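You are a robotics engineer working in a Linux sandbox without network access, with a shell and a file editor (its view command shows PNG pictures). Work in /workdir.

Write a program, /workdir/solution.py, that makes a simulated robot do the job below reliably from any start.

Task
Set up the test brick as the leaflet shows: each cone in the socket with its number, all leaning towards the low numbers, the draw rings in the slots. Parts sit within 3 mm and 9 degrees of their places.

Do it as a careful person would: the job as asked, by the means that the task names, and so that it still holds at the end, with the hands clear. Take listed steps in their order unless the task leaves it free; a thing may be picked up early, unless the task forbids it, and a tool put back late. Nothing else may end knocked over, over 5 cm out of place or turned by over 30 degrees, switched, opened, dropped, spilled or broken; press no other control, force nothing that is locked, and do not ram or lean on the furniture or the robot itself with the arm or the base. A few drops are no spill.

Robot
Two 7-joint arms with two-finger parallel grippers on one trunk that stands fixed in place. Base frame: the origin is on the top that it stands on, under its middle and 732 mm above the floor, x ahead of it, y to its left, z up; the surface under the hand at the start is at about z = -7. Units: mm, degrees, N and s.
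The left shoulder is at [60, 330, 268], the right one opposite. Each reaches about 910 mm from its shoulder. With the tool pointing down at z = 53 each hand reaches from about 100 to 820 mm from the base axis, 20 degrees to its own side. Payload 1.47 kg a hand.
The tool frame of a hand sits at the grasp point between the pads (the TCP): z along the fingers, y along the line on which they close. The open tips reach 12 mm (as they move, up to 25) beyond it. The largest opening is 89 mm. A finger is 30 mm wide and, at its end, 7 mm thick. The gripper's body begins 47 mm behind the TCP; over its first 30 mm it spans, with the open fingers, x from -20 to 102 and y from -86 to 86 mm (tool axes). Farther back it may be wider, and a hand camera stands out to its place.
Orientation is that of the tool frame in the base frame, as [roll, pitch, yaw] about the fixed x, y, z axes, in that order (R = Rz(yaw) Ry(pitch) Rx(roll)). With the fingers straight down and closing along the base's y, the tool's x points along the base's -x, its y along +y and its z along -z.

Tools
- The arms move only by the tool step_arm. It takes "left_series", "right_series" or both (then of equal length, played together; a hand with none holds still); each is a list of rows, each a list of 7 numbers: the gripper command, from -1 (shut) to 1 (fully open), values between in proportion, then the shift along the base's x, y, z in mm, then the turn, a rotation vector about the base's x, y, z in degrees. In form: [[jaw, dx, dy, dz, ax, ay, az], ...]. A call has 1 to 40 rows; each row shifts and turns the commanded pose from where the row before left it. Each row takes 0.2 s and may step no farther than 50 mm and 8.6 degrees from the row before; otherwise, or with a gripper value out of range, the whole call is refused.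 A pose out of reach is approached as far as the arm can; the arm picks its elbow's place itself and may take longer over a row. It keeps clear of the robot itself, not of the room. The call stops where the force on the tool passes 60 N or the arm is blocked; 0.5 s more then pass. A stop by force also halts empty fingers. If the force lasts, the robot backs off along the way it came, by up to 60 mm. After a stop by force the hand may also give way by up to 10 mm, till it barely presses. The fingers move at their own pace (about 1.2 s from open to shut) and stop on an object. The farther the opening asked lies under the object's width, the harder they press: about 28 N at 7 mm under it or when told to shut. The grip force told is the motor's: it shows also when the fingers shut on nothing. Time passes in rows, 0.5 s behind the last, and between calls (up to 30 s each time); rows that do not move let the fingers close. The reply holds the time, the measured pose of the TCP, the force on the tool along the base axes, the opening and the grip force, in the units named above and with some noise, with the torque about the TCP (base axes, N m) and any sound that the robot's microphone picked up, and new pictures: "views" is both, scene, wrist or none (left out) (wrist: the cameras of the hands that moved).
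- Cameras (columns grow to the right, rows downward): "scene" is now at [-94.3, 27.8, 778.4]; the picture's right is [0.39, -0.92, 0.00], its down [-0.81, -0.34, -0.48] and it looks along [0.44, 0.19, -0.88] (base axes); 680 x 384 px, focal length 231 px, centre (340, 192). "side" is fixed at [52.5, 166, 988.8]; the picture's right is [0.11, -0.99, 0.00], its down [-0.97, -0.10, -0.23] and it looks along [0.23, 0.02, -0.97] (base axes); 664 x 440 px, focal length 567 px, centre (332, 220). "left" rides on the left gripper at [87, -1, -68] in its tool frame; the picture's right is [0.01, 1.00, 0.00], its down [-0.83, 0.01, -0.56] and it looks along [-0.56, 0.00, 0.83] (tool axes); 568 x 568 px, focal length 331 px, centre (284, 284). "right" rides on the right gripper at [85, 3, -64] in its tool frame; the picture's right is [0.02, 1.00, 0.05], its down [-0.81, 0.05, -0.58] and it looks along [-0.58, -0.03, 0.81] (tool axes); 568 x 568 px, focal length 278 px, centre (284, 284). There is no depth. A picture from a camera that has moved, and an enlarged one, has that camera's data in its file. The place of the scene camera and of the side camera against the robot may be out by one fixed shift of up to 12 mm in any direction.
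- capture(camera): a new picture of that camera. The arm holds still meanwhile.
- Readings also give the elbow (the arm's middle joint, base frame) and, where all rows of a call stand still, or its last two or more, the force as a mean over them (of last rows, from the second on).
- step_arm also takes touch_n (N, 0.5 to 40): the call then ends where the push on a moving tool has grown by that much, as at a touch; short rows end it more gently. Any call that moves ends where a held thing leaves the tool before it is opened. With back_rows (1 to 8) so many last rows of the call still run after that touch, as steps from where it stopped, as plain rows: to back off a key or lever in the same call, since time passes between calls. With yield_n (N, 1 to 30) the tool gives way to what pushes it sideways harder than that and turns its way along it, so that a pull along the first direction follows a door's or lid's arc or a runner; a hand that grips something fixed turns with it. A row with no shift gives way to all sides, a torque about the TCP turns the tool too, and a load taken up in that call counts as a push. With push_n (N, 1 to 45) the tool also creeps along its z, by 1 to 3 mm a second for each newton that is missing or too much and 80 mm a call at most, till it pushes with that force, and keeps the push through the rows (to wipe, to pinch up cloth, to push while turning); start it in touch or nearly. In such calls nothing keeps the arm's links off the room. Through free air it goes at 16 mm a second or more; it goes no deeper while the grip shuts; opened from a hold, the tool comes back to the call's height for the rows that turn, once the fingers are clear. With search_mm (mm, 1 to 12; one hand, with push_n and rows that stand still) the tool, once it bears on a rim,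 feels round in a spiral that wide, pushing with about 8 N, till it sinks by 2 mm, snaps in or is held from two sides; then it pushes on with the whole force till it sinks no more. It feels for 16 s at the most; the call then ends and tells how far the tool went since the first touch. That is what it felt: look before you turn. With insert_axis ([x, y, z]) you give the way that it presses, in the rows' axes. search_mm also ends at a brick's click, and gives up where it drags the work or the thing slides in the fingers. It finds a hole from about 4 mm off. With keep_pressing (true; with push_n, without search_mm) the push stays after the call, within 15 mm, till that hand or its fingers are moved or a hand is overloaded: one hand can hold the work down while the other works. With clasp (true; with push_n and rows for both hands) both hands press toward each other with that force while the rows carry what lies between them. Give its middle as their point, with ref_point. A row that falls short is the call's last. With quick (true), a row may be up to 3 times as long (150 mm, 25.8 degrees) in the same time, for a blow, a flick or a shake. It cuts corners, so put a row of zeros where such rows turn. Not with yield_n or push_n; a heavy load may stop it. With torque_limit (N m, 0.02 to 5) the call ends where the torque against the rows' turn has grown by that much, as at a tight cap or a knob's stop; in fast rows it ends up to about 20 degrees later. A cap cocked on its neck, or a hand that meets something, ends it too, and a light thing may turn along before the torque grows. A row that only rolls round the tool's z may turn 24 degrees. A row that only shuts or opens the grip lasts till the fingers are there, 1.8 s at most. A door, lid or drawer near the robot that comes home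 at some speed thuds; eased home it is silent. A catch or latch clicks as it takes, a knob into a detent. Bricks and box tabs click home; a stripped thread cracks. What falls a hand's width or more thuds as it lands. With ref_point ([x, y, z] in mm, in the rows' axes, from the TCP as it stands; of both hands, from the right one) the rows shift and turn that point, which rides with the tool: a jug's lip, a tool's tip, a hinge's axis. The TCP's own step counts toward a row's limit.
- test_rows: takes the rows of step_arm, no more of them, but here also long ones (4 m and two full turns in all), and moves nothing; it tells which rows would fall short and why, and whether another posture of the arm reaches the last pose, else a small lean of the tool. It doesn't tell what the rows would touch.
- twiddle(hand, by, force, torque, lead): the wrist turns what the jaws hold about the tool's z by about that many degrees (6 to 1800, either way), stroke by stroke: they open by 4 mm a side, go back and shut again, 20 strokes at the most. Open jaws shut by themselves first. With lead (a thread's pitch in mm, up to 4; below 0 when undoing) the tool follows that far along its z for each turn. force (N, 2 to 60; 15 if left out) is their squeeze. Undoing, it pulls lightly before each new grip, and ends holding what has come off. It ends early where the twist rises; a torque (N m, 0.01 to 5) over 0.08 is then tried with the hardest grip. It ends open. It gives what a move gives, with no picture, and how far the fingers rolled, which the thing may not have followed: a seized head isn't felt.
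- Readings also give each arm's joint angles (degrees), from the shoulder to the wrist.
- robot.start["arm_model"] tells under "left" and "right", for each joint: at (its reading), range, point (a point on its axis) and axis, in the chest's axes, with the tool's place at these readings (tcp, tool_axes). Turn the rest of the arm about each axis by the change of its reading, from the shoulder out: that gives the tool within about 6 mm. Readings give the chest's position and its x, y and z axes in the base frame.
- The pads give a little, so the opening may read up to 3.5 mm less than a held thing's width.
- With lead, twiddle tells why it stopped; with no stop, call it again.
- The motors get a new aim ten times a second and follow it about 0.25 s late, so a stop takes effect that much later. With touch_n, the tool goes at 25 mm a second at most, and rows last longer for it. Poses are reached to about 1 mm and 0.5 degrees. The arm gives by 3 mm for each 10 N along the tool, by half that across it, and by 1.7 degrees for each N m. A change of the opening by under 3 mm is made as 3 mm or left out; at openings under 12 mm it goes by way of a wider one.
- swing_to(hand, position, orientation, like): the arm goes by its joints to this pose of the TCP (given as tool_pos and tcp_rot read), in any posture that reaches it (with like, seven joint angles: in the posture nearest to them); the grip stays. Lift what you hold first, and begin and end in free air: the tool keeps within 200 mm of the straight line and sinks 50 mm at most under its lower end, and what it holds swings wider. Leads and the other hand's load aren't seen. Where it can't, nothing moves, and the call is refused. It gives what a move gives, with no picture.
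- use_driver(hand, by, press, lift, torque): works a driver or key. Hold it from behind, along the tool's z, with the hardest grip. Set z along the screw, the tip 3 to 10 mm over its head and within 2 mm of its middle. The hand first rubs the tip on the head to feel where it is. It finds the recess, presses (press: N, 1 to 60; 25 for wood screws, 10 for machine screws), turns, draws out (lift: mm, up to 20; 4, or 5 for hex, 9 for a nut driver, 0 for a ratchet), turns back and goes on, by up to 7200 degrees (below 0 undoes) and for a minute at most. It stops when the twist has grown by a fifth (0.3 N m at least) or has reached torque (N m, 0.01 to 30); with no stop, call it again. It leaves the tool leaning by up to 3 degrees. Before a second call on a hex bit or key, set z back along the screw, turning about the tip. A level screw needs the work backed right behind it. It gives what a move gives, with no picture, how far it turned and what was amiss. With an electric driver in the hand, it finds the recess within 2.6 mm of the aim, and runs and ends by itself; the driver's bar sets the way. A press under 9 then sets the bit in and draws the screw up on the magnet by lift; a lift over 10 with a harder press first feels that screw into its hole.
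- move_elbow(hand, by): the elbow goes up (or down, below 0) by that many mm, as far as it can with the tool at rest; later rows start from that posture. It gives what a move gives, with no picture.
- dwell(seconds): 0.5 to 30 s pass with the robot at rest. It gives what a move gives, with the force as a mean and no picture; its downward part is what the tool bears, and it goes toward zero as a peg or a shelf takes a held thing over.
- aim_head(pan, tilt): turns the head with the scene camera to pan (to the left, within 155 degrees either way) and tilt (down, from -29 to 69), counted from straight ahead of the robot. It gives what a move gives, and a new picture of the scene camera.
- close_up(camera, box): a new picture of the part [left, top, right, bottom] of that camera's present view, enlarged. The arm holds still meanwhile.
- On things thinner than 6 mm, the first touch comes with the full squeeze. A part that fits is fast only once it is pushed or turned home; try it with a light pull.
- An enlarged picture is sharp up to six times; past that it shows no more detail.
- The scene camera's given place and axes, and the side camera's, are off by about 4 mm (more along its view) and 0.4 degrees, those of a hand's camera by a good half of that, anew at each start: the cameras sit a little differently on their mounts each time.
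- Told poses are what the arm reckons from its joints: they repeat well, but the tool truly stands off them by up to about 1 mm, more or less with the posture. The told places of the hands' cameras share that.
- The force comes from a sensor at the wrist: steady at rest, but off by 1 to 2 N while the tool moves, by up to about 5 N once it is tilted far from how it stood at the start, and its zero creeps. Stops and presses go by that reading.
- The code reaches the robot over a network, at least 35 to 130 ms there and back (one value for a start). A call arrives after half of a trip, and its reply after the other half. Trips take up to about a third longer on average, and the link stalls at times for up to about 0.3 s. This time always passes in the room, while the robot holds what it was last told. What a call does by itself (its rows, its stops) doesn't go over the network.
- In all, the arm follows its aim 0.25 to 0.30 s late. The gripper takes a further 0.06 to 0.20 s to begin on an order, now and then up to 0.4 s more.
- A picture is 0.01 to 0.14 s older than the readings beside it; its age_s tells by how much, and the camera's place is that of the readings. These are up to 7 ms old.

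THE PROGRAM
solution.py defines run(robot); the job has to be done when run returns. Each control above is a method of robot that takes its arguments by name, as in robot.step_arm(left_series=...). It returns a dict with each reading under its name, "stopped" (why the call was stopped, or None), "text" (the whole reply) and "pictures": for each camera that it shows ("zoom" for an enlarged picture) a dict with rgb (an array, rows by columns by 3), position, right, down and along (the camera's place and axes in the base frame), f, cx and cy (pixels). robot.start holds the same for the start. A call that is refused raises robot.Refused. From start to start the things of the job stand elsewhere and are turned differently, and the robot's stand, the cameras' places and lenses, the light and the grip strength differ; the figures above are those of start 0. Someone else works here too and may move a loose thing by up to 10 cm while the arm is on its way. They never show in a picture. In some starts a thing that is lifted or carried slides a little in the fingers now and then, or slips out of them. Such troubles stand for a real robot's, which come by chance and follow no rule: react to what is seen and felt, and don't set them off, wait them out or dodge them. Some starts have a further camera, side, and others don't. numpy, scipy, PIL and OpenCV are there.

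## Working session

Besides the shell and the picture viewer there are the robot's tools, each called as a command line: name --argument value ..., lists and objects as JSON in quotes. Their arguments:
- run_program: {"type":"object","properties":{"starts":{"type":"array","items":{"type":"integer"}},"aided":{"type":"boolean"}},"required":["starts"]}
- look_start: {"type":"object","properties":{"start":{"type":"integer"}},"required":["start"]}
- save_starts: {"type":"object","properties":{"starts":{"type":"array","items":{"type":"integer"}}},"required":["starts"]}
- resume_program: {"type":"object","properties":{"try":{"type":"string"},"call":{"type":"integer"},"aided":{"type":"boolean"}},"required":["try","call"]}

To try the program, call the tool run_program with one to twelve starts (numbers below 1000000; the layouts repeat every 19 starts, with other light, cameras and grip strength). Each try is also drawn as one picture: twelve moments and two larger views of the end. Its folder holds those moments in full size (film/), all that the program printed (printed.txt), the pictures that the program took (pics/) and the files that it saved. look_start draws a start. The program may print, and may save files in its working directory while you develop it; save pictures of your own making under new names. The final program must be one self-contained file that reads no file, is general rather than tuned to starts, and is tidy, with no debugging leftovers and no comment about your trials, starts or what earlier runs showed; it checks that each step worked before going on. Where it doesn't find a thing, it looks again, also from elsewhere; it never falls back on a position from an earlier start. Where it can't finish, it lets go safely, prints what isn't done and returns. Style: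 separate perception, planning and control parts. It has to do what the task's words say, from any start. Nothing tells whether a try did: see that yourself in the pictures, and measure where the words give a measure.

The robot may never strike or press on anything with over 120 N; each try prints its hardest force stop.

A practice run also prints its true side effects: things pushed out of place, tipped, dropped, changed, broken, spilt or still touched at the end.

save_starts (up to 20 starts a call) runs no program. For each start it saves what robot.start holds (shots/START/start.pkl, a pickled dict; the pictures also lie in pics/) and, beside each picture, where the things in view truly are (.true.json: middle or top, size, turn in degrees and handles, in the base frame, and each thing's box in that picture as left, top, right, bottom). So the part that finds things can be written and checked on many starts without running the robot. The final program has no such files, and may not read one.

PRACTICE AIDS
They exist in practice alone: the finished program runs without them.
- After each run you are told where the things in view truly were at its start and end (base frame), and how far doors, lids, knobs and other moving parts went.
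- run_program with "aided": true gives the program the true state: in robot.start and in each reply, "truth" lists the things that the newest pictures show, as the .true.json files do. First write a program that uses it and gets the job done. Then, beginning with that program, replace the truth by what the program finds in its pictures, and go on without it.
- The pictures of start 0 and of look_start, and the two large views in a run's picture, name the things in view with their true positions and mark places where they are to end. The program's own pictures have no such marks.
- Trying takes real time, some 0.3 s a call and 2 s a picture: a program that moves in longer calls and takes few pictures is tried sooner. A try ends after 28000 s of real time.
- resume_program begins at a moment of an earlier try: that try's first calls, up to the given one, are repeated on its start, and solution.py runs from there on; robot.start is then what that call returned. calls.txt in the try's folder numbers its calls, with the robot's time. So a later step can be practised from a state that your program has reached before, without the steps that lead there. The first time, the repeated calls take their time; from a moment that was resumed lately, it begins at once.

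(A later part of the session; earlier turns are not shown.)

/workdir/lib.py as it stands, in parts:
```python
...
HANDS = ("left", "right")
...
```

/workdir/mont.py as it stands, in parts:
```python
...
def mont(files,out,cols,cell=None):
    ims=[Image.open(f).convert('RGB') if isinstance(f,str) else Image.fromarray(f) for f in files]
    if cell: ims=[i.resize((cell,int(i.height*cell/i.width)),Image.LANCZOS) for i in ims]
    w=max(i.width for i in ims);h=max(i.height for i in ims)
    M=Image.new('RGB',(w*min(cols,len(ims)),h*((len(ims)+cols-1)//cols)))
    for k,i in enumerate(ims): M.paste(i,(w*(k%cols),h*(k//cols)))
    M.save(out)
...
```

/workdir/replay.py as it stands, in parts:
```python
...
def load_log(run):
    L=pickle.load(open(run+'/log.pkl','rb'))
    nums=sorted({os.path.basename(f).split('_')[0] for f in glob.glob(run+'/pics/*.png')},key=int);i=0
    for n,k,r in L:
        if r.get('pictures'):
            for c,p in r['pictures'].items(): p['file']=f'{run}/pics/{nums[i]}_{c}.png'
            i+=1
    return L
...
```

```bash
cd /workdir && cat src/h_job.py
```

```text
# ======================================================================================
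# The job
# ======================================================================================

FIXED_CAMERA_DOUBT = 30.0
TROUBLES = (Setback, Slip, ValueError, cv2.error)  # The last two come of useless pictures.


class Impasse(Setback):
    """Trying again at once would not help."""


class Scout:
    """Looks for the things and keeps what is known of them up to date."""

    def __init__(self, body, world, pilot):
        self.body, self.world, self.pilot = body, world, pilot
        self.glimpses = collections.deque(maxlen=8)

    def look(self, camera):
        """A whole picture. One that shows open fingers also tells where their camera sits."""
        view = self.body.look(camera)
        for arm in self.body.arms:
            if arm.name == camera and arm.correction is None and arm.opening > FULL_OPENING - 1:
                arm.correction = calibrate(View(self.body.pictures[camera]), arm.tool)
                return self.body.view(camera, self.body.pictures[camera])
        return view

    def cameras(self):
        """Cameras that overlook the bench: first the fixed ones, then the hands' from many places."""
        yield from (camera for camera in ("scene", "side") if camera in self.body.pictures)
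        for x, y in ((-270, 0), (0, -50), (270, 0), (-300, -220), (300, -220), (0, -270),
                     (-420, 180), (420, 180)):
            with contextlib.suppress(Setback):
                yield self.pilot.visit(apply(self.world.area(), [x, y, 0]), 400)
        for arm in self.body.arms:
            self.pilot.park(arm)
        yield "scene"

    def search(self, things):
        """Looks all over the bench for some blocks and parts; returns those it does not find."""
        for camera in self.cameras():
            view = self.look(camera)
            things = [thing for thing in things if not (
                self.spot_part if isinstance(thing, Part) else self.spot_block)(thing, camera, view)]
            if not things:
                break
        return things

    def spot_block(self, shape, camera, view):
        world = self.world
        others = world.screens(shape, *(part for part in world.parts if part.pose is not None))
        for rough in find_blocks(view, shape, world.area(), world.scale, others)[:2]:
            close = self.body.zoom(camera, apply(rough.pose, shape.corners), 45)
            match = best_of(find_blocks(close, shape, world.area(), world.scale, others))
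            if match.quality > GOOD_BLOCK:
                world.move_block(shape, match.pose)
                return True
        return False

    def track_block(self, shape, camera, view):
        """Whether a block shows in the view, where it was or elsewhere."""
        match = fit_block(view, shape, self.world.blocks[shape], 4, self.world.screens(shape))
        if match.quality > GOOD_BLOCK:
            self.world.move_block(shape, match.pose)
        return match.quality > GOOD_BLOCK or self.spot_block(shape, camera, view)

    def require_block(self, shape, camera, view):
        """Makes sure of a block that should be in the view; else looks for it from elsewhere."""
        if not self.track_block(shape, camera, view):
            raise Setback("a block is gone" if self.search([shape]) else "a block was moved")

    def spot_part(self, part, camera, view):
        """Finds a loose part by its colour and shape; nearest to where it was, if that is known."""
        world = self.world
        others, doubt = world.screens(part), 0.0 if camera in HANDS else FIXED_CAMERA_DOUBT
        blobs = find_blobs(view, part.tint, world.area(), others)
        points = [view.on_plane(pixel, Z * (world.table + 25)) for pixel, _ in blobs[:4]]
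        if part.last_seen is not None:
            points.sort(key=lambda point: length(point - part.last_seen))
        for point in points:
            close = self.body.zoom(camera, [point], 65)
            blobs = find_blobs(close, part.tint, world.area(), others)[:3]
            if not blobs:
                continue
            glimpse = Glimpse(close, *min(blobs, key=lambda blob: length(blob[0] - close.project(point))))
            match = find_part(glimpse, part.shape, world.rests(part.shape, point),
                              lambda pose: world.bears(part, pose), others)
            if match.quality < GOOD_PART and camera in HANDS:
                match = self.triangulate(part, glimpse)
            if match.quality > GOOD_PART and not world.is_taken(part, match.pose, doubt):
                world.place(part, match.pose, doubt)
                return True
        return False

    def triangulate(self, part, glimpse):
        """Tries a part that leans on something, if it was glimpsed from another side before."""
        world = self.world
        pairs = [(earlier, glimpse) for other, earlier in self.glimpses if other is part]
        self.glimpses.append((part, glimpse))
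        return best_of(find_tumbled(pair, part.shape, world.scale, world.table, world.solids(part))
                       for pair in pairs)

    def recognise(self, part, view, spread):
        """Whether a part is about where it is thought to be; if so, its pose is refined."""
        match = fit_part(view, part.shape, part.pose, spread, self.world.screens(part))
        if match.quality > GOOD_PART:
            self.world.place(part, match.pose)
        return match.quality > GOOD_PART

    def align(self, shape, view):
        """Whether a block is just where it is thought to be; if so, its pose is refined."""
        world = self.world
        match = fit_block(view, shape, world.blocks[shape], 2, world.screens(shape), height_doubt=1.0)
        if match.quality > GOOD_BLOCK:
            world.move_block(shape, match.pose)
        return match.quality > GOOD_BLOCK

    def examine(self, part, camera):
        """Measures a part against its block in one picture; tells whether both were found."""
        view = self.body.zoom(camera, apply(part.pose, part.shape.corners), 35)
        return self.align(part.carrier, view) and any(
            self.recognise(part, view, spread) for spread in (SEATED, LOOSE))

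    def locate(self, part):
        """Takes a close look at a part, wherever it has got to."""
        world = self.world
        self.glimpses.clear()
        for _ in range(3):
            eyes = []
            while part.last_seen is not None and len(eyes) < 3:
                camera = self.pilot.visit(part.last_seen, 270 + 50 * len(eyes), eyes)
                view = self.look(camera)
                eyes.append(view.eye)
                for shape, pose in list(world.blocks.items()):
                    if shape is part.carrier:
                        self.require_block(shape, camera, view)
                    elif view.shows(pose[:3, 3]):
                        self.track_block(shape, camera, view)
                if part.carrier and self.examine(part, camera) or self.spot_part(part, camera, view):
                    return
            world.place(part, None)
            if self.search([part]):
                break
        raise Impasse(f"{part.name} cannot be found")

    def close_view(self, shape, eyes):
        """An enlarged view of a block, from a side not looked from yet."""
        for _ in range(3):
            with contextlib.suppress(Setback):
                camera = self.pilot.visit(self.world.blocks[shape][:3, 3], 270, eyes)
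                self.require_block(shape, camera, self.look(camera))
                corners = apply(self.world.blocks[shape], shape.corners)
                return self.body.zoom(camera, np.vstack([corners, corners + 50 * Z]), 5)
        raise Setback("a block cannot be seen from close by")

    def measure_kit(self):
        """Takes the bench's height and the kit's size from views of the brick."""
        world, views = self.world, []
        for _ in range(6):
            view = self.close_view(BRICK, [view.eye for view, _ in views])
            views = [(earlier, pose) for earlier, pose in views if is_near(pose, world.blocks[BRICK], 12, 1.5)]
            views.append((view, world.blocks[BRICK]))
            if len(views) > 2:
                match = measure_block([view for view, _ in views], BRICK, world.blocks[BRICK],
                                      world.solids(BRICK))
                if match.quality > GOOD_BLOCK:
                    return world.gauge(match.pose)
                del views[0]
        raise Setback("the brick cannot be measured")

    def read_holder(self):
        """Finds how each cone stands in the holder, and tells them apart by their colours."""
        world, eyes = self.world, []
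        matches, colours = [[] for _ in HOLES], [[] for _ in HOLES]
        while len(eyes) < 5 and min(consensus(found).quality for found in matches) < 1.5:
            view = self.close_view(HOLDER, eyes)
            eyes.append(view.eye)
            holder = world.blocks[HOLDER]
            for k, hole in enumerate(HOLES):
                match, colour = find_cone_in_hole(view, holder @ shift(hole - HOLE_DEPTH * Z), world.solids())
                if match.quality > GOOD_PART:
                    matches[k].append(Match(match.quality, inverse(holder) @ match.pose))
                    colours[k].append(colour)
        filled = [k for k, found in enumerate(matches) if found]
        for k, index in zip(filled, name_cones([np.median(colours[k], 0) for k in filled])):
            world.place(world.cones[index], world.blocks[HOLDER] @ consensus(matches[k]).pose)


class Handler:
    """Picks parts up and sets them down."""

    def __init__(self, body, world, pilot, scout):
        self.body, self.world, self.pilot, self.scout = body, world, pilot, scout
        self.moved = 0

    def aim(self, arm, part, doubt):
        """Looks at a part from the hand that comes for it."""
        lean = 0 if is_resting(part.shape, part.pose) else 2
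        view = self.body.zoom(arm.name, apply(part.pose, part.shape.corners), 14)
        found = self.scout.recognise(part, view, [doubt, doubt, 0.5, lean, lean, 2.5 * doubt])
        if not found and self.pilot.planner(arm).sees(arm.tool, part.pose[:3, 3]):
            raise Setback(f"{part.name} is not where it was")

    def take(self, part, transfer):
        body, arm = self.body, transfer.arm
        relative = inverse(part.pose) @ transfer.grip.tool
        arm.tried.append(transfer.grip.tool)
        self.pilot.employ(arm)
        body.grip(arm, transfer.opening)
        self.pilot.travel(arm, hover(transfer.grip.tool, part.shape, part.pose))
        self.aim(arm, part, 3)
        tool = part.pose @ relative
        body.settle(arm, hover(tool, part.shape, part.pose), within=1)
        body.move(arm, [tool], step=5, touch_n=7)
        self.aim(arm, part, 2)
        body.settle(arm, part.pose @ relative)
        if transfer.grip.grazing and body.follow(arm, [shift(-12 * Z) @ arm.tool], step=1, touch_n=3):
            advance = tip_reach(transfer.grip.width) - tip_reach(arm.opening)
            body.settle(arm, shift(Z * (advance + 0.6)) @ arm.tool)
        body.grip(arm, transfer.grip.width - 9 if transfer.grip.grazing else 0)
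        if abs(arm.opening + 1.5 - transfer.grip.width) > 3.5:
            body.grip(arm, transfer.opening)
            raise Setback(f"the fingers did not close on {part.name}")
        arm.part, arm.hold, arm.hold_opening = part, inverse(arm.tool) @ part.pose, arm.opening
        self.world.place(part, None)
        body.move(arm, [shift(20 * Z) @ arm.tool], step=7)

    def see_hold(self, arm, view):
        """Measures how the part sits in the fingers; they close further on a cone that slides."""
        shape, guess, slide = arm.part.shape, arm.tool @ arm.hold, 4.0
        if shape is CONE and arm.opening < CONE_HEIGHT / 2:
            guess, slide = guess @ shift(Z * (arm.opening - arm.hold_opening) / CONE_TAPER), 2.5
        frame = pad_frame(apply(arm.tool, Z * tip_reach(arm.opening)), arm.tool[:3, 1])
        others = self.world.solids()
        match = fit_part(view, shape, guess, [1.8, 1.2, slide, 4, 3, 2], others, frame)
        if match.quality < CLEAR_PART:
            slid = find_held(view, shape, guess, frame, others)
            match = best_of([match, Match(slid.quality - 0.04, slid.pose)])
        arm.hold = inverse(arm.tool) @ (match.pose if match.quality > GOOD_PART else guess)
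        arm.hold_opening = arm.opening

    def lower(self, arm, seated, depth):
        """Feels the held part down into a seat of this depth; tells whether it went in."""
        body = self.body
        body.settle(arm, shift(Z * (depth + 5)) @ seated, within=1)
        path = [shift(Z * height) @ seated for height in (depth + 3, -7)]
        if not any(body.follow(arm, path[first:], step=2, touch_n=6) for first in (0, 1, 1)):
            raise Setback(f"there is nothing under {arm.part.name}")
        touched = (arm.tool - seated)[2, 3]
        if touched < 3.5 or depth < 1:
            return touched < 5
        if touched > depth + 2.5:
            arm.hold = inverse(arm.tool) @ shift(Z * (depth - touched)) @ arm.tool @ arm.hold
            return False
        body.follow(arm, [arm.tool] * 3, push_n=8, search_mm=3, insert_axis=[0, 0, -1])
        return (arm.tool - seated)[2, 3] < max(3, touched - 6)

    def put(self, arm, goal):
        """Sets the held part down at a goal in or on a block; tells whether it got there."""
        body, world, scout, part = self.body, self.world, self.scout, arm.part
        block = world.block_under(part, goal)
        seat = inverse(world.blocks[block]) @ goal
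        depth = -apply(seat, part.shape.corners)[:, 2].min() * world.scale

        def seated():
            return world.blocks[block] @ seat @ inverse(arm.hold)

        def check_plan():
            if not is_near(planned, seated(), 20, 9):
                raise Setback(f"{part.name} has shifted in the fingers, or its place was moved")

        planned = seated()
        arm.tried.append(planned)
        self.pilot.travel(arm, self.pilot.above(arm, planned))
        scout.require_block(block, arm.name, body.look(arm.name))
        self.see_hold(arm, body.zoom(arm.name, apply(arm.tool @ arm.hold, part.shape.corners), 20))
        check_plan()
        body.move(arm, [shift(Z * (depth + 36)) @ seated()], step=15)
        for _ in range(3):
            body.move(arm, [shift(Z * (depth + 18)) @ seated()], step=5, touch_n=8)
            view = body.zoom(arm.name, [apply(world.blocks[block] @ seat, Z * (depth + 15))], 50)
            if not scout.align(block, view):
                raise Setback(f"the place for {part.name} is not where it was")
            self.see_hold(arm, view)
            check_plan()
            if self.lower(arm, seated(), depth):
                break
        else:
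            return False
        self.release(arm, world.blocks[block] @ seat)
        if not scout.examine(part, arm.name):
            raise Setback(f"{part.name} does not stand as it was put")
        return True

    def release(self, arm, pose):
        """Opens the fingers and draws them off a part that has come to rest at this pose."""
        part, arm.part = arm.part, None
        self.moved += 1
        self.world.place(part, pose)
        self.body.grip(arm, arm.opening + 1.5 + RELEASE)
        self.body.move(arm, [hover(arm.tool, part.shape, pose)], step=12)

    def let_go(self, arm):
        """Leaves the held part on whatever is under it."""
        height = apply(arm.tool @ arm.hold, arm.part.shape.corners)[:, 2].min() - self.world.table
        self.body.follow(arm, [shift(-Z * (height + 3)) @ arm.tool], step=5, touch_n=5)
        self.release(arm, arm.tool @ arm.hold)

    def withdraw(self):
        for arm in self.body.arms:
            for _ in range(2):
                with contextlib.suppress(Setback, Slip):
                    self.pilot.rise(arm)


class Job:
    def __init__(self, robot):
        self.body = body = Body(robot)
        for arm in body.arms:
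            arm.correction = calibrate(View(body.pictures[arm.name]), arm.tool)
        self.world = world = World(*self.get_bearings(), body.arms)
        self.pilot = Pilot(body, world)
        self.scout = Scout(body, world, self.pilot)
        self.handler = Handler(body, world, self.pilot, self.scout)
        self.pending = list(world.parts)

    def overviews(self):
        body = self.body
        yield body.view("scene", body.pictures["scene"])
        for pan, tilt in ((0, 50), (35, 50), (-35, 50)):
            yield body.view("scene", body.call("aim_head", pan=pan, tilt=tilt)["pictures"]["scene"])
        yield from (body.look(camera) for camera in ("side", *HANDS) if camera in body.pictures)

    def get_bearings(self):
        """The poses of the leaflet and of the bench."""
        for view in self.overviews():
            leaflet = find_leaflet(view)
            if leaflet is not None:
                near = [self.body.view(hand, self.body.pictures[hand]) for hand in HANDS]
                return leaflet, find_bench([view, *near], leaflet)
        raise Impasse("the leaflet cannot be found")

    def survey(self):
        world, scout = self.world, self.scout
        if scout.search([BRICK, HOLDER]):
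            raise Impasse("the brick or the cones' holder cannot be found")
        scout.measure_kit()
        scout.read_holder()
        scout.search([part for part in world.parts if part.pose is None])

    def choose(self, part, pose, goals):
        """The transfers of a part from this pose to one of the goals, the best first."""
        options = []
        for extra, arm in zip((0, 4), self.pilot.arms):
            found = self.pilot.prospect(arm, part).transfers(part, pose, goals)
            options += [transfer._replace(cost=transfer.cost + extra) for transfer in found]
            if options and options[0].cost < 7:
                break
        return sorted(options, key=lambda transfer: transfer.cost)

    def plan(self, part):
        """The next transfer of a part: to its place, or else to where it can be gripped better."""
        world = self.world

        def standing_up(pose):
            return (self.choose(part, pose, world.goals(part))
                    or self.choose(part, pose, world.stages(part)))[:1]

        options = standing_up(part.pose)
        steps = [] if options else self.choose(part, part.pose, world.perches(part, part.pose))
        while steps and len(options) < 4:
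            first = steps[0]
            options += [first._replace(cost=first.cost + then.cost) for then in standing_up(first.goal)]
            steps = [step for step in steps if step.goal is not first.goal]
        if not options:
            raise Impasse(f"there is no way to take {part.name}")
        return min(options, key=lambda transfer: transfer.cost)

    def difficulty(self, part):
        options = [] if part.pose is None else self.choose(part, part.pose, self.world.goals(part))
        return options[0].cost if options else 0.0

    def hand_with(self, part):
        return next((arm for arm in self.body.arms if arm.part is part), None)

    def advance(self, part, sure, regrip):
        """Makes one attempt to bring a part to its place, or to a stage if it needs a new grip."""
        world = self.world
        if arm := self.hand_with(part):
            planner = self.pilot.prospect(arm)
            choices = [world.goals(part), world.stages(part)][::-1 if regrip else 1]
            choices.append(world.perches(part, arm.tool @ arm.hold))
            goal = next((pose for pose in map(planner.delivery, choices) if pose is not None), None)
            if goal is None:
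                self.handler.let_go(arm)
                raise Setback(f"{part.name} cannot be set down as it is held")
        else:
            if not sure:
                self.scout.locate(part)
            if world.is_set(part):
                return
            transfer = self.plan(part)
            self.handler.take(part, transfer)
            goal = transfer.goal
        if not self.handler.put(self.hand_with(part), goal):
            raise Setback(f"{part.name} does not go in")

    def set_up(self, part):
        """Brings a part to its place, going on after setbacks; tells whether it got there."""
        sure, held_for = part.carrier is HOLDER, 0
        for _ in range(8):
            try:
                self.advance(part, sure, regrip=held_for % 4 == 3)
                if self.world.is_set(part):
                    return True
                sure = part.carrier is HOLDER
            except TROUBLES as setback:
                print(setback)
                if isinstance(setback, Impasse):
                    break
                sure = False
            finally:
                self.handler.withdraw()
            held_for = held_for + 1 if self.hand_with(part) else 0
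        self.free_hands()
        return False

    def inspect(self):
        """The parts that are not clearly seen to sit in their places."""
        view = self.scout.close_view(BRICK, [])
        self.scout.align(BRICK, view)
        return [part for part in self.world.parts if not (
            part.carrier is BRICK and self.scout.recognise(part, view, SEATED) and self.world.is_set(part))]

    def do(self):
        self.survey()
        for cone in self.world.cones:
            if self.set_up(cone):
                self.pending.remove(cone)
        for ring in sorted(self.world.rings, key=self.difficulty, reverse=True):
            if self.set_up(ring):
                self.pending.remove(ring)
        for _ in range(3):
            moved = self.handler.moved
            self.pending = [part for part in self.inspect() if not self.set_up(part)]
            if self.handler.moved == moved:
                break

    def free_hands(self):
        for arm in self.body.arms:
            if arm.part is not None:
                with contextlib.suppress(Setback, Slip):
                    self.handler.let_go(arm)
        self.handler.withdraw()

    def finish(self):
        """Leaves the hands empty and clear of the work, and reports."""
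        self.free_hands()
        for arm in self.body.arms:
            self.pilot.park(arm)
        names = ", ".join(part.name for part in self.pending)
        print(f"Not done: {names}." if names else "All cones and rings sit in the brick.")


def run(robot):
    try:
        job = Job(robot)
    except Setback as setback:
        print(f"Nothing is done: {setback}.")
        return
    try:
        job.do()
    except TROUBLES as setback:
        print(setback)
    finally:
        job.finish()
```

```bash
cd /workdir && cat sim.py devtail.py st.py sub.py f.sh odd.py; cat t46.py
```

```text
"""sim.py seeds: planning on synthetic layouts, with perfect perception"""
from t12 import *
import lib,types
np.set_printoptions(precision=0,suppress=True,linewidth=220)
def gapof(a,b): return Bodies(a).gaps(Bodies(b),np.eye(4)).min()
def layout(seed):
    rng=np.random.default_rng(seed);s=int(rng.choice([k for k in B if k<57]));d=start(s);arms=[Arm(h,d) for h in HANDS];U=rng.uniform
    lf,bench=B[s];bench=nudged(bench,[*rng.normal(size=2)*20,0,0,0,U(-6,6)]);lf=bench@turn(Z*U(-12,10))@scaling(size_of(lf))
    sc,tb=U(.94,1.04),U(-10,1);fixed=[a.column() for a in arms]+[(m,np.eye(4)) for m in MAST]+[(LEAFLET_STAND,lf)]
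    def draw(sh,x,y,yaw,z,others,gap_,reach):
        for _ in range(2000):
            P=bench@upright([U(*x),U(*y),0],yaw());P[2,3]=tb+z*sc;P=P@scaling(sc);r=[length((P[:3,3]-a.shoulder)[:2]) for a in arms]
            if reach[0]<min(r)<reach[1] and length(P[:2,3])>reach[2] and gapof(fixed,sh.placed(P))>25 and (not others or gapof(others,sh.placed(P))>gap_): return P
        raise KeyError
    br=draw(BRICK,(-100,155),(-370,-195),lambda:U(-50,50),BRICK_SIZE[2],[],0,(230,620,230))
    ho=draw(HOLDER,(-370,-130),(-395,-190),lambda:U(-45,45),HOLDER_SIZE[2],BRICK.placed(br),25,(230,620,165))
    oth=BRICK.placed(br)+HOLDER.placed(ho);rings=[]
    for k in range(3): rings.append(draw(RING,(-150,390),(-480,-10),lambda:U(0,360),0,oth,28,(160,860,118)));oth=oth+RING.placed(rings[-1])
    cones=[ho@upright(HOLES[k]-10*Z,U(0,360)) for k in rng.permutation(5)]
    return s,d,lf,bench,sc,tb,br,ho,cones+rings
class Robot:
    class Refused(Exception): pass
    def __init__(s,d): s.start=d;s.A={h:Arm(h,d) for h in HANDS};s.width=10;s.n=0;s.rows=0;s.check=None
    def reply(s,stopped=None):
        s.n+=1;r={'stopped':stopped}
        for h,a in s.A.items(): r.update({h+'_tool_pos':a.tool[:3,3],h+'_tcp_rot':Rotation.from_matrix(a.tool[:3,:3]).as_euler('xyz',degrees=True),h+'_joint angles':a.joints,h+'_opening':a.opening,h+'_ft_force':[0,0,0]})
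        return r
    def test_rows(s,**k): s.n+=1;return {}
    def step_arm(s,touch_n=None,**k):
        (key,rows),=k.items();a=s.A[key[:-7]]
        for r in rows:
            T=nudged(a.tool,r[1:]);j=a.track(a.joints,T);s.rows+=1
            if j is None: return s.reply('blocked')
            a.tool,a.joints=T,j;a.opening=s.width-1 if r[0]==-1 else (r[0]+1)/2*FULL_OPENING
        if touch_n==6: a.tool=shift(7*Z)@a.tool;return s.reply('touch')
        s.check and s.check(a);return s.reply()
    def swing_to(s,hand,like,**k): s.A[hand].joints=np.array(like);return s.reply()
def play(seed,verbose=False):
    s,d,lf,bench,sc,tb,br,ho,poses=layout(seed);R=Robot(d);log=[];ch=[]
    lib.print=lambda *a:(log.append(str(a[0])[:44]),verbose and print(R.n,*a));lib.calibrate=lambda *a:np.zeros(3)
    Job.get_bearings=lambda j:(lf,bench);j=Job(R);w=j.world;S=j.scout;play.job=j
    def dummy(cam,*a): arm=j.body.arms[HANDS.index(cam)];return types.SimpleNamespace(eye=(arm.tool@arm.camera)[:3,3],shows=lambda p:False)
    j.body.look=j.body.zoom=S.look=dummy
    for n in ('require_block','track_block','align','recognise','examine','spot_part'): setattr(S,n,lambda *a:True)
    j.handler.see_hold=lambda *a:None
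    def survey():
        w.table,w.scale,w.blocks=tb,sc,{BRICK:br,HOLDER:ho}
        for sh,n in ((BRICK,3),(HOLDER,2)):
            eyes=[]
            for _ in range(n): eyes.append(S.close_view(sh,eyes).eye)
        for p,P in zip(w.parts,poses): w.place(p,P)
    j.survey=survey;plan=j.plan
    def plan2(p,*a,**k):
        t=plan(p,*a,**k);R.width=t.grip.width;ch.append(f"{t.arm.name[0]}{t.cost:.0f}"+('R' if t.grip.width>30 else '')+('' if w.block_under(p,t.goal) is BRICK else 's'))
        if verbose: print(R.n,p.name,ch[-1],t.arm.stance(t.grip.tool),t.arm.stance(t.goal@inverse(p.pose)@t.grip.tool))
        return t
    j.plan=plan2;worst=[99,0]
    def check(a):
        o=R.A[HANDS[a.name=='left']];r=Planner(w,a,o).room(hand_bodies(a.opening),a.tool,a.joints);r=np.append(r[:7],r[-1])+[3,3,3,3,3,23,20,25]
        if r.min()<worst[0]: worst[:]=round(r.min()),int(r.argmin()),R.n
    R.check=check;t0=time.time()
    try: j.do()
    except Setback as e: log.append('ABORT '+str(e))
    j.finish();log=collections.Counter(log[:-1] if not j.pending else log)
    return f"{seed} L{s%19} {'FAIL' if j.pending else 'ok'} {' '.join(ch)} n{R.n} rows{R.rows} worst{worst} {time.time()-t0:.0f}s {dict(log) or ''}"
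if __name__=='__main__':
    v='-v' in sys.argv
    for x in sys.argv[1:]:
        if x=='-v': continue
        for seed in (range(*map(int,x.split(':'))) if ':' in x else [int(x)]):
            try: print(play(seed,v),flush=True)
            except KeyError: print(seed,'no layout',flush=True)

# ---------------- development only
import pickle as _pk, time as _tm, traceback as _tb, sys as _sys
np.set_printoptions(precision=1,suppress=True,linewidth=200)
class _Rec:
    def __init__(s,robot):
        s._r=robot;s.start=robot.start;s.Refused=robot.Refused;s.log=[];s.n=0;s.truth=robot.start.get('truth');s._keep('start',{},robot.start)
    def _keep(s,name,k,r):
        r=dict(r);r['pictures']={c:{a:b for a,b in p.items() if a!='rgb'} for c,p in (r.get('pictures') or {}).items()};s.log.append((name,k,r))
    def __getattr__(s,name):
        def f(**k):
            try: r=getattr(s._r,name)(**k)
            except s.Refused as e: s.log.append((name,k,{'refused':str(e)}));_say('REFUSED',name,e);raise
            s.n+=1;s._keep(name,k,r)
            if r.get('pictures') and r.get('truth'): s.truth=r['truth']
            if r.get('stopped') and 'as was asked' not in r['stopped']: _say('STOP',r['stopped'])
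            for l in r['text'].split('\n'):
                if 'sound' in l or 'short' in l or 'heard' in l: _say('  !',l[:200])
            return r
        return f
_R=None;_out=[]
def _say(*a):
    _out.append(f'[{_R.n if _R else 0}] '+' '.join(f'{x:.2f}' if isinstance(x,float) else str(x) for x in a))
    if _ECHO: _print(_out[-1])
_ECHO=False;_print=print
_P=[]
def print(*a): _say('>>',*a);_P.append(f'[{_R.n}] '+' '.join(map(str,a))[:110])
def _vs(shape,pose):
    if pose is None: return 'None'
    c=apply(pose,shape.middle);o=f'{c} yaw {heading(pose[:3,0]):.1f} tilt {angle_between(pose[:3,2],Z):.1f}'
    T=[t for t in (_R.truth or []) if t['name']=={BRICK:'test brick',HOLDER:'cone holder',CONE:'firing cone',RING:'draw ring'}[shape]]
    if T:
        t=min(T,key=lambda t:length(c-t['centre']));e=wrap(heading(pose[:3,0])-t['yaw'])
        o+=f" ERR {c-t['centre']} {(wrap(2*e)/2 if shape is RING else e):.1f} t{t['tilt']}"
    return o
_N={BRICK:'brick',HOLDER:'holder',CONE:'cone',RING:'ring'}
def _spy(owner,name,show):
    f=owner[name] if isinstance(owner,dict) else getattr(owner,name)
    def g(*a,**k):
        r=f(*a,**k);show(_sys._getframe(1).f_code.co_name,r,*a,**k);return r
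    owner.__setitem__(name,g) if isinstance(owner,dict) else setattr(owner,name,g)
_G=globals()
def _m(n): return lambda c,r,v,sh,*a,**k: c!='<genexpr>' and _say(' ',c,n,_N[sh],float(r.quality),_vs(sh,r.pose))
for _n in ('fit_block','fit_part','find_part','measure_block','find_tumbled','find_held'): _spy(_G,_n,_m(_n))
_spy(_G,'find_blocks',lambda c,r,v,sh,*a:_say('  find_blocks',_N[sh],[round(m.quality,2) for m in r],_vs(sh,best_of(r).pose)))
_spy(_G,'find_cone_in_hole',lambda c,r,*a:_say('  hole',r[0].quality,np.round(r[1]*100),_vs(CONE,r[0].pose)))
_spy(_G,'find_blobs',lambda c,r,*a,**k:_say('  blobs',[b[0].astype(int).tolist() for b in r[:6]]))
_spy(_G,'calibrate',lambda c,r,*a:_say('calibrate',r))
_spy(World,'gauge',lambda c,r,w,b:_say('gauge',float(w.table),f'{w.scale:.4f}',[(t['size'],t['foot_top_z']) for t in _R.truth or [] if t['name']=='test brick']))
_spy(Job,'plan',lambda c,r,j,p,*a,**k:_say('CHOOSE',p.name,'- 99') if r is None else _say('CHOOSE',p.name,r.arm.name,float(r.cost),float(r.grip.cost),float(r.grip.width),r.arm.stance(r.grip.tool),r.arm.stance(r.goal@inverse(p.pose)@r.grip.tool)))
_spy(Body,'grip',lambda c,r,b,a,o:_say('  grip',float(o),float(a.opening),a.force))
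_spy(Body,'settle',lambda c,r,b,a,t,within=.3:within<1 and _say('  settle',np.array(difference(t,a.tool)).ravel()))
_spy(Body,'follow',lambda c,r,b,a,p,**k:c!='move' and ('touch_n' in k or 'push_n' in k) and _say('  TOUCH',bool(r),np.array(difference(p[-1],a.tool)).ravel(),a.force,'push_n' in k and (r or [x for x in _R.log[-1][2]['text'].split('\n') if not x.startswith(('left','right','chest','head','t:'))]) or ''))
_run=run
def run(robot):
    global _R
    _R=_Rec(robot);t=_tm.process_time()
    try: _run(_R)
    except Exception: _say(_tb.format_exc());raise
    finally:
        if not _ECHO: _pk.dump(_R.log,open('log.pkl','wb'));open('trace.txt','w').write('\n'.join(_out)+'\n');_print(*(_P if len(_P)<9 else _P[:6]+[f'({len(_P)})']+_P[-1:]),sep='\n');_print('cpu',round(_tm.process_time()-t))
def _held(c,r,j,arm,*a,**k):
    p=arm.tool@arm.hold;_say('  hold',np.array(difference(squared(_H.get(arm.part,arm.hold)),squared(arm.hold))).ravel(),float(arm.opening));_H[arm.part]=arm.hold
_H={}
_spy(Handler,'see_hold',_held)
_spy(Handler,'take',lambda c,r,j,p,t:_H.__setitem__(p,t.arm.hold))
def _seat(c,r,w,p):
    if p.carrier is BRICK: _say('  SEAT',p.name,r,np.array(min((length(apply(g,p.shape.middle)-p.middle()),gap(squared(g),squared(p.pose))[1]) for g in sorted(w.goals(p),key=lambda g:sum(gap(squared(g),squared(p.pose))))[:1])) if w.goals(p) else '')
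_spy(World,'is_set',_seat)
"""state(run,n): replays a run with its own solution up to call n; returns module and job"""
import replay,numpy as np
def state(run,n):
    run='runs/'+run.replace('_','_start');m=replay.module(run+'/solution.py');m._ECHO=True;m._print=lambda *a:None;J=[]
    init=m.Job.__init__
    def i2(s,r): J.append(s);init(s,r)
    m.Job.__init__=i2
    try: m.run(replay.Fake(run,n))
    except replay.End: pass
    return m,J[0]
def sub(f,a,b):
    f=[g for g in __import__('glob').glob(f'src/{f}_*.py')][0] if len(f)==1 else f
    s=open(f).read();assert s.count(a)==1,(f,s.count(a),a);open(f,'w').write(s.replace(a,b))
def cut(f,a,b,new):
    import glob
    s=open(glob.glob(f'src/{f}_*.py')[0]).read();i=s.index(a);j=s.index(b,i) if b else len(s);sub(f,s[i:j],new)
f () 
{ 
    awk -F'[][]' -v a=$2 -v b=$3 '$2>=a&&$2<=b' runs/$1/trace.txt | sed 's/  */ /g' | cut -c1-${4:-125}
}
import sys,glob,re,numpy as np
for f in sorted(glob.glob(f'runs/{sys.argv[1]}*/trace.txt')):
    print('==',f[5:-10]);g=False
    for l in open(f):
        l=re.sub(r'\s+',' ',l.strip());w=l.split(' ')
        v=lambda:np.array(re.findall(r'\[([^\]]*)\]',l)[1].split(),float)
        if len(w)<2: continue
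        if w[1]=='gauge': g=True
        if (w[1] in('>>','!','STOP','REFUSED','Traceback') or w[1]=='TOUCH' and not 5.5<v()[2]<8.8 or w[1]=='hold' and np.abs(v()).max()>2.5
            or len(w)>4 and g and (w[2] in('fit_part','find_part') and float(w[4])<(.85 if w[2]=="fit_part" else .72) or w[2]=='fit_block' and float(w[4])<.65) or w[1]=='CHOOSE' and float(w[5])>7 or w[1]=='SEAT' and '[' in l[6:] and (v()[0]>1.6 or v()[1]>4)): print(l[:420 if w[1]=="TOUCH" else 170])
from sim import *
NAMES=['owncol','othercol','foot','mast','clamp','wall','leaflet','top','brick','holder']
for x in sys.argv[1:]:
    seed,k=map(int,x.split(':'));play(seed);j=play.job;p=j.world.parts[k]
    for a in j.pilot.arms:
        P=Planner(j.world,a,j.body.other(a),[p],alone=True);out=[]
        for g in grips_for(p.shape,p.pose):
            h=hand_bodies(g.width+10);ab=hover(g.tool,p.shape,p.pose);J=a.posture(g.tool);worst=(99,'')
            for i,T in enumerate([g.tool,ab,P.raised(h,ab)]):
                J=None if J is None else a.track(J,T)
                if J is None or J[3]<30 or J[1]<-85: worst=(-999,'reach');break
                r=P.room(h,T,J);worst=min(worst,(round(r.min()),(NAMES+['part']*30)[r.argmin()]+str(i)))
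            out.append((*worst,round(g.width),round(g.cost,1)))
        print(x,a.name,sorted(out,reverse=True)[:4])
```

View /workdir/start0/pics/000_scene.png

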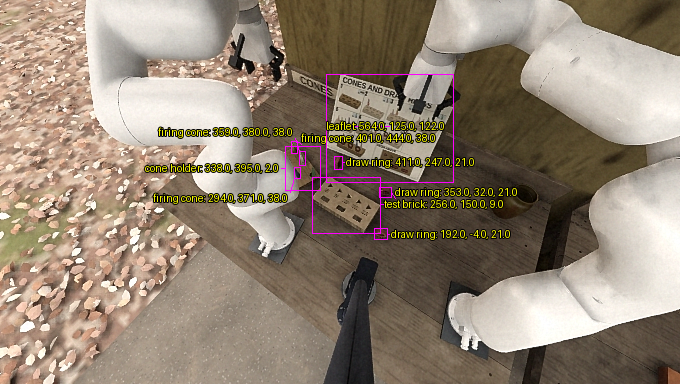

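```bash
cd /workdir && cat t12.py replay.py show.py simplot.py; ls runs | tail -30; ls runs/022_start51 runs/022_start51/pics | head -40; cat shots/0/pics/*scene*.true.json | head -60
```

```text
from t7 import *
B=pickle.load(open('bench.pkl','rb'))
def tpose(t,sh,sc): 
    P=turn(Z*t['yaw'])@scaling(sc);return shift(t['centre']-apply(P,sh.middle))@P
def true_world(s):
    w=World(*B[s],[Arm(h,start(s)) for h in HANDS]);T=truth(s);b=[t for t in T if t['name']=='test brick'][0]
    w.scale=b['size'][0]/228;w.table=b['foot_top_z'][0];w.blocks[BRICK]=tpose(b,BRICK,w.scale)
    for t in T:
        if t['name']=='cone holder': w.blocks[HOLDER]=tpose(t,HOLDER,w.scale)
    for p,t in zip(w.cones,[t for t in T if t['name']=='firing cone']): w.place(p,tpose(t,CONE,w.scale))
    if HOLDER in w.blocks:
        rng=np.random.default_rng(s)
        for p,k in zip(w.cones,rng.permutation(5)): w.place(p,w.blocks[HOLDER]@upright(HOLES[k]-10*Z,rng.uniform(0,360)))
    for p,t in zip(w.rings,[t for t in T if t['name']=='draw ring']): w.place(p,tpose(t,RING,w.scale))
    return w
def put(a,T): a.tool=T;a.joints=a.posture(T)
if __name__=='__main__':
  for s in map(int,sys.argv[1:]):
    d=start(s);w=true_world(s);A=[Arm(h,d) for h in HANDS];t0=time.time()
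    A.sort(key=lambda a:length((a.shoulder-w.area()[:3,3])[:2]))
    out=f'{s:2d} {A[0].name[0]} wall'+str([int(-apply(inverse(w.wall),a.shoulder)[1]) for a in A])
    for a,o in (A[::-1],A):
        P=Planner(w,a,o);h=hand_bodies(88)
        for T in P.parking_places(h):
            if (r:=next(P.routes(h,T,4),None)): a.tool=T;a.joints=r.joints;out+=f' park {a.stance(T)[:3]}';break
        else: out+=' NOPARK'
    for p in w.cones+sorted(w.rings,key=lambda p:0 if p.pose is None else length(p.middle())):
        if p.pose is None: out+=' ?';continue
        out+=' '
        for a,o in (A,A[::-1]):
            P=Planner(w,a,o,[p]);f=P.transfers(p,p.pose,w.goals(p))
            out+=(f'{f[0].cost:.1f}' if f else '-')
            if f and f[0].cost<7: break
            out+='/'
        w.place(p,f[0].goal if f else w.goals(p)[0])
    print(out,f'{time.time()-t0:.0f}s',flush=True)
"""replay.py RUN : replays a run with its own solution.py and stores the perception calls as cases."""
import sys,pickle,glob,importlib.util,numpy as np,os,json
from PIL import Image
class End(BaseException): pass
def load_log(run):
    L=pickle.load(open(run+'/log.pkl','rb'))
    nums=sorted({os.path.basename(f).split('_')[0] for f in glob.glob(run+'/pics/*.png')},key=int);i=0
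    for n,k,r in L:
        if r.get('pictures'):
            for c,p in r['pictures'].items(): p['file']=f'{run}/pics/{nums[i]}_{c}.png'
            i+=1
    return L
def with_rgb(p): return dict(p,rgb=np.array(Image.open(p['file']).convert('RGB')))
class Fake:
    class Refused(Exception): pass
    def __init__(s,run,upto=10**9):
        s.L=load_log(run);s.i=0;s.upto=upto;s.start=s.get(0)
    def get(s,i):
        r=dict(s.L[i][2]);r['pictures']={c:with_rgb(p) for c,p in (r.get('pictures') or {}).items()};return r
    def __getattr__(s,name):
        def f(**k):
            s.i+=1
            if s.i>=len(s.L) or s.i>s.upto or s.L[s.i][0]!=name: raise End(s.i,name)
            if 'refused' in s.L[s.i][2]: raise s.Refused(s.L[s.i][2]['refused'])
            return s.get(s.i)
        return f
def module(path):
    sp=importlib.util.spec_from_file_location('sol',path);m=importlib.util.module_from_spec(sp);sp.loader.exec_module(m);return m
def cases(run):
    if os.path.exists(run+'/cases.pkl'): return pickle.load(open(run+'/cases.pkl','rb'))
    m=module(run+'/solution.py');m._ECHO=True;m._print=lambda *a:None;out=[]
    init=m.View.__init__
    def vi(s,p,offset=(0,0,0),cover=()):
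        init(s,p,offset,cover);s._src=({k:v for k,v in p.items() if k!='rgb'},offset)
    m.View.__init__=vi
    def enc(a):
        if isinstance(a,m.View): return ('#view',*a._src,enc(a.cover))
        if isinstance(a,m.Shape): return ('#shape',m._N[a].upper())
        if isinstance(a,m.Solid): return ('#solid',a.corners)
        if isinstance(a,(list,tuple)): return [enc(x) for x in a]
        return a
    for name in ('fit_block','fit_part','find_part','find_held','measure_block','find_blocks','find_cone_in_hole','find_blobs'):
        def wrap(f,name=name):
            def g(*a,**k):
                c=sys._getframe(1).f_code.co_name;r=f(*a,**k)
                if c!='<genexpr>': out.append(dict(run=run,n=m._R.n,fn=name,caller=c,args=enc(a),kw={x:enc(y) for x,y in k.items()},result=enc(r),truth=m._R.truth))
                return r
            return g
        if hasattr(m,name): setattr(m,name,wrap(getattr(m,name)))
    try: m.run(Fake(run))
    except End as e: print('replay ended',e)
    except Exception as e: print('exception',repr(e))
    pickle.dump(out,open(run+'/cases.pkl','wb'));return out
_S={}
def dec(a,lib):
    if isinstance(a,tuple):
        if a[0]=='#view': return lib.View(with_rgb(a[1]),a[2],dec(a[3],lib))
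        if a[0]=='#shape': return getattr(lib,a[1])
        if a[0]=='#solid':
            k=a[1].tobytes()
            for sh in (lib.BRICK,lib.HOLDER):
                if a[1].shape==(8,3) and np.abs(a[1]-sh.solids[0].corners).max()<1: return sh.solids[0]
            if k not in _S: _S[k]=lib.Solid(a[1])
            return _S[k]
    if isinstance(a,list): return [dec(x,lib) for x in a]
    return a
if __name__=='__main__':
    for r in sys.argv[1:]: print(r,len(cases(r)))
"""show.py RUN:N[:fn] ... draws the stored (or re-run with -r) results"""
from dev import *;import lib,replay,sys;from lib import *
def overlay(c,rerun=False):
    a=replay.dec(c['args'],lib);v=a[0]
    r=getattr(lib,c['fn'])(*a,**{k:replay.dec(x,lib) for k,x in c['kw'].items()}) if rerun else c['result']
    if c['fn']=='find_cone_in_hole': r=r[0];sh=CONE;oth=a[2]
    else: sh=a[1];oth=next((x for x in a[2:] if isinstance(x,list) and x and isinstance(x[0],list) and isinstance(x[0][0],Solid)),[])
    if c['fn']=='find_blocks': r=r[0] if r else (0,None)
    q,pose=r;im=np.ascontiguousarray(np.uint8(np.clip(v.rgb*min(2,110/v.rgb.mean()),0,255)))
    if pose is not None:
        s=Sighting(v,sh,v.likeness(colour_in(v,part_mask(v,sh,pose))) if sh in(CONE,RING) else None,oth);s.find_edges(pose,2);im=draw(s,pose,im)
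    cv2.putText(im,f"{c['run'][5:]}:{c['n']} {c['caller']} {q:.2f}",(5,18),0,.6,(255,255,0),2);return im
if __name__=='__main__':
    ims=[]
    for x in sys.argv[1:]:
        if x[0]=='-': continue
        r,n,*fn=x.split(':');r=glob.glob('runs/'+r.replace('_','_start'))[0]
        for c in replay.cases(r):
            if c['n']==int(n) and c['fn'] not in('find_blobs','measure_block') and (not fn or c['fn']==fn[0]): ims.append(overlay(c,'-r' in sys.argv))
    mont(ims,'v/a.png',3 if len(ims)>4 else 2,480 if len(ims)>4 else 568)
from sim import *
ims=[]
for x in sys.argv[1:]:
    seed,k=map(int,x.split(':'));s,d,lf,bench,sc,tb,br,ho,poses=layout(seed);arms=[Arm(h,d) for h in HANDS];w=World(lf,bench,arms);I=inverse(bench@shift([0,-280,0]));im=np.full((300,400,3),255,np.uint8)
    px=lambda P:np.int32(apply(I,P)[:,:2]*[.34,-.34]+[200,150])
    def dr(S,col):
        for so,T in S: cv2.polylines(im,[cv2.convexHull(px(apply(T,so.corners)))],True,col)
    dr([a.column() for a in arms]+[(m,np.eye(4)) for m in MAST],(0,0,255));dr([(LEAFLET_STAND,lf),(WALL,w.wall)]+BRICK.placed(br)+HOLDER.placed(ho),(0,0,0))
    for i,(p,P) in enumerate(zip(w.parts,poses)): dr(p.solids(P),(255,0,0) if i==k else (0,140,0))
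    cv2.putText(im,x+str([int(length((poses[k][:3,3]-a.shoulder)[:2])) for a in arms]),(3,12),0,.5,(0,0,255));im[0]=im[:,0]=128;ims.append(im)
mont(ims,'v/a.png',4,400)
017_start55
018_start51
018_start55
018_start64
018_start73
018_start76
018_start77
018_start80
018_start94
019_start48
019_start64
019_start76
019_start94
020_start111
020_start112
020_start113
020_start114
020_start115
020_start116
020_start51
020_start55
021_start1
021_start2
021_start9
022_start115
022_start116
022_start118
022_start129
022_start150
022_start51
runs/022_start51:
calls.txt
film
film.png
log.pkl
pics
printed.txt
solution.py
trace.txt

runs/022_start51/pics:
000_left.json
000_left.png
000_right.json
000_right.png
000_scene.json
000_scene.png
000_side.json
000_side.png
001_scene.json
001_scene.png
002_zoom.json
002_zoom.png
003_zoom.json
003_zoom.png
010_right.json
010_right.png
011_zoom.json
011_zoom.png
012_zoom.json
012_zoom.png
017_right.json
017_right.png
018_zoom.json
018_zoom.png
020_zoom.json
020_zoom.png
023_right.json
023_right.png
024_zoom.json
{"time_s": 0.0, "things": [{"name": "firing cone", "centre": [342.0, 445.0, 38.0], "size": [21.0, 18.0, 74.0], "yaw": 35.0, "tilt": 0, "foot_top_z": [1.0, 75.0]}, {"name": "firing cone", "centre": [401.0, 444.0, 38.0], "size": [21.0, 18.0, 74.0], "yaw": 9.0, "tilt": 0, "foot_top_z": [1.0, 75.0], "box": [291, 141, 297, 153]}, {"name": "firing cone", "centre": [322.0, 315.0, 38.0], "size": [21.0, 18.0, 74.0], "yaw": 41.0, "tilt": 0, "foot_top_z": [1.0, 75.0]}, {"name": "firing cone", "centre": [294.0, 371.0, 38.0], "size": [21.0, 18.0, 74.0], "yaw": -14.0, "tilt": 0, "foot_top_z": [1.0, 75.0], "box": [294, 167, 300, 178]}, {"name": "firing cone", "centre": [359.0, 380.0, 38.0], "size": [21.0, 18.0, 74.0], "yaw": -120.0, "tilt": 0, "foot_top_z":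 [1.0, 75.0], "box": [299, 151, 305, 165]}, {"name": "draw ring", "centre": [411.0, 247.0, 21.0], "size": [44.0, 16.0, 56.0], "yaw": -5.0, "tilt": 0, "foot_top_z": [-7.0, 48.0], "box": [334, 156, 342, 169]}, {"name": "draw ring", "centre": [192.0, -4.0, 21.0], "size": [44.0, 16.0, 56.0], "yaw": 97.0, "tilt": 0, "foot_top_z": [-7.0, 48.0], "box": [374, 228, 387, 239]}, {"name": "draw ring", "centre": [353.0, 32.0, 21.0], "size": [44.0, 16.0, 56.0], "yaw": -73.0, "tilt": 0, "foot_top_z": [-7.0, 48.0], "box": [379, 187, 391, 197]}, {"name": "leaflet", "centre": [564.0, 125.0, 122.0], "size": [410.0, 188.0, 259.0], "yaw": -92.0, "tilt": 0, "foot_top_z": [-7.0, 252.0], "box": [326, 74, 453, 182]}, {"name": "cone holder", "centre": [338.0, 395.0, 2.0], "size": [188.0, 95.0, 18.0], "yaw": -123.0, "tilt": 0, "foot_top_z": [-7.0, 11.0], "box": [285, 146, 320, 190]}, {"name": "test brick", "centre": [256.0, 150.0, 9.0], "size": [227.0, 113.0, 32.0], "yaw": -100.0, "tilt": 0, "foot_top_z": [-7.0, 25.0], "box": [312, 177, 380, 233]}]}
```

```bash
cd /workdir && cat dev.py t7.py | head -80; cat > t47.py <<'E'
from t12 import *
import replay
ims=[]
for run in sys.argv[1:]:
    L=replay.load_log('runs/'+run.replace('_','_start'))
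    k=0
    for i,(n,a,r) in enumerate(L):
        if n=='capture' and a['camera'] in HANDS and k<4:
            p=r['pictures'][a['camera']];ims.append(np.array(Image.open(p['file']).convert('RGB')));k+=1
mont(ims,'v/a.png',4,350)
E
python3 t47.py 022_51 022_115 022_129
```

```text
import numpy as np, cv2, pickle, json, glob, os
from PIL import Image
from mont import mont
def truth(s):
    th={}
    for f in glob.glob(f'shots/{s}/pics/*.true.json'):
        for t in json.load(open(f))['things']:
            th[(t['name'],tuple(t['centre']))]=t
    return list(th.values())
def start(s): return pickle.load(open(f'shots/{s}/start.pkl','rb'))
def loadpic(f):
    f=f.rsplit('.',1)[0] if f.endswith(('.png','.json')) else f
    d=json.load(open(f+'.json'))
    for k in ('position','right','down','along'): d[k]=np.array(d[k])
    d['rgb']=np.array(Image.open(f+'.png').convert('RGB'));return d
def proj(p,X):
    d=np.asarray(X,float)-p['position']; z=d@p['along']
    return np.stack([p['cx']+p['f']*(d@p['right'])/z,p['cy']+p['f']*(d@p['down'])/z],-1)
def rect(p,o,u,v,W,H):
    j,i=np.meshgrid((np.arange(W)+.5)/W,(np.arange(H)+.5)/H)
    X=o+j[...,None]*u+i[...,None]*v
    q=(proj(p,X)-.5).astype(np.float32)
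    return cv2.remap(p['rgb'],q[...,0],q[...,1],cv2.INTER_CUBIC)
def Rz(a):
    a=np.radians(a);return np.array([[np.cos(a),-np.sin(a),0],[np.sin(a),np.cos(a),0],[0,0,1]])
from scipy.spatial.transform import Rotation as Rot
def grid(im,x0,y0,ppm,step,sy=-1):
    im=im.copy();H,W=im.shape[:2]
    for x in np.arange(np.ceil(x0/step)*step,x0+W/ppm,step):
        u=int((x-x0)*ppm);im[::4,u]=(0,255,255);cv2.putText(im,str(int(x)),(u+1,10),0,.33,(255,255,0),1)
    for k in range(-1000,1000):
        y=k*step;v=int((y-y0)*ppm*sy)
        if 0<=v<H: im[v,::4]=(0,255,255);cv2.putText(im,str(int(y)),(0,v-1),0,.33,(255,255,0),1)
    return im
def tool(rd,h): return np.array(rd[h+'_tool_pos']),Rot.from_euler('xyz',rd[h+'_tcp_rot'],degrees=True).as_matrix()
def draw(s,pose,im=None,k=1):
    import lib
    im=np.ascontiguousarray(s.view.rgb.astype(np.uint8)) if im is None else im
    if k>1 and im.shape[1]==s.view.size[0]: im=cv2.resize(im,None,fx=k,fy=k,interpolation=cv2.INTER_CUBIC)
    if not len(s.points): return im
    m=s.misses(pose);q=s.view.project(lib.apply(pose,s.points))*k
    for (u,v),e,w in zip(q,m,s.weights):
        cv2.circle(im,(int(u),int(v)),1,(0,255,0) if abs(e)<max(1.2,.3/s.step) and w>.3 else (255,0,255),-1)
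    return im
np.set_printoptions(precision=2,suppress=True,linewidth=170)
from dev import *
from lib import *
import time,sys
def cover(d,own=None):
    c=[(m,np.eye(4)) for m in MAST]
    for h in HANDS:
        a=Arm(h,d);c+=([a.column()]+gripper_solids(a.tool,a.opening)[:-1]) if h==own else a.solids()+gripper_solids(a.tool,a.opening)
    return c
if __name__=='__main__':
  B={}
  for s in map(int,sys.argv[1:]):
    d=start(s)
    v=View(d['pictures']['scene'],cover=cover(d));t=time.time()
    P=find_leaflet(v);L=[t for t in truth(s) if t['name']=='leaflet'][0]
    if P is None: print(s,'none');continue
    b=find_bench(v,P);B[s]=(P,b)
    if length(P[:2,3]-L['centre'][:2])>18: print(s,P[:2,3]-L['centre'][:2],round(heading(P[:3,0])-L['yaw'],1),round(length(P[:3,0])*410-L['size'][0]),round(heading(b[:3,0]),1),round(time.time()-t,1))
  pickle.dump(B,open('bench.pkl','wb'))
```

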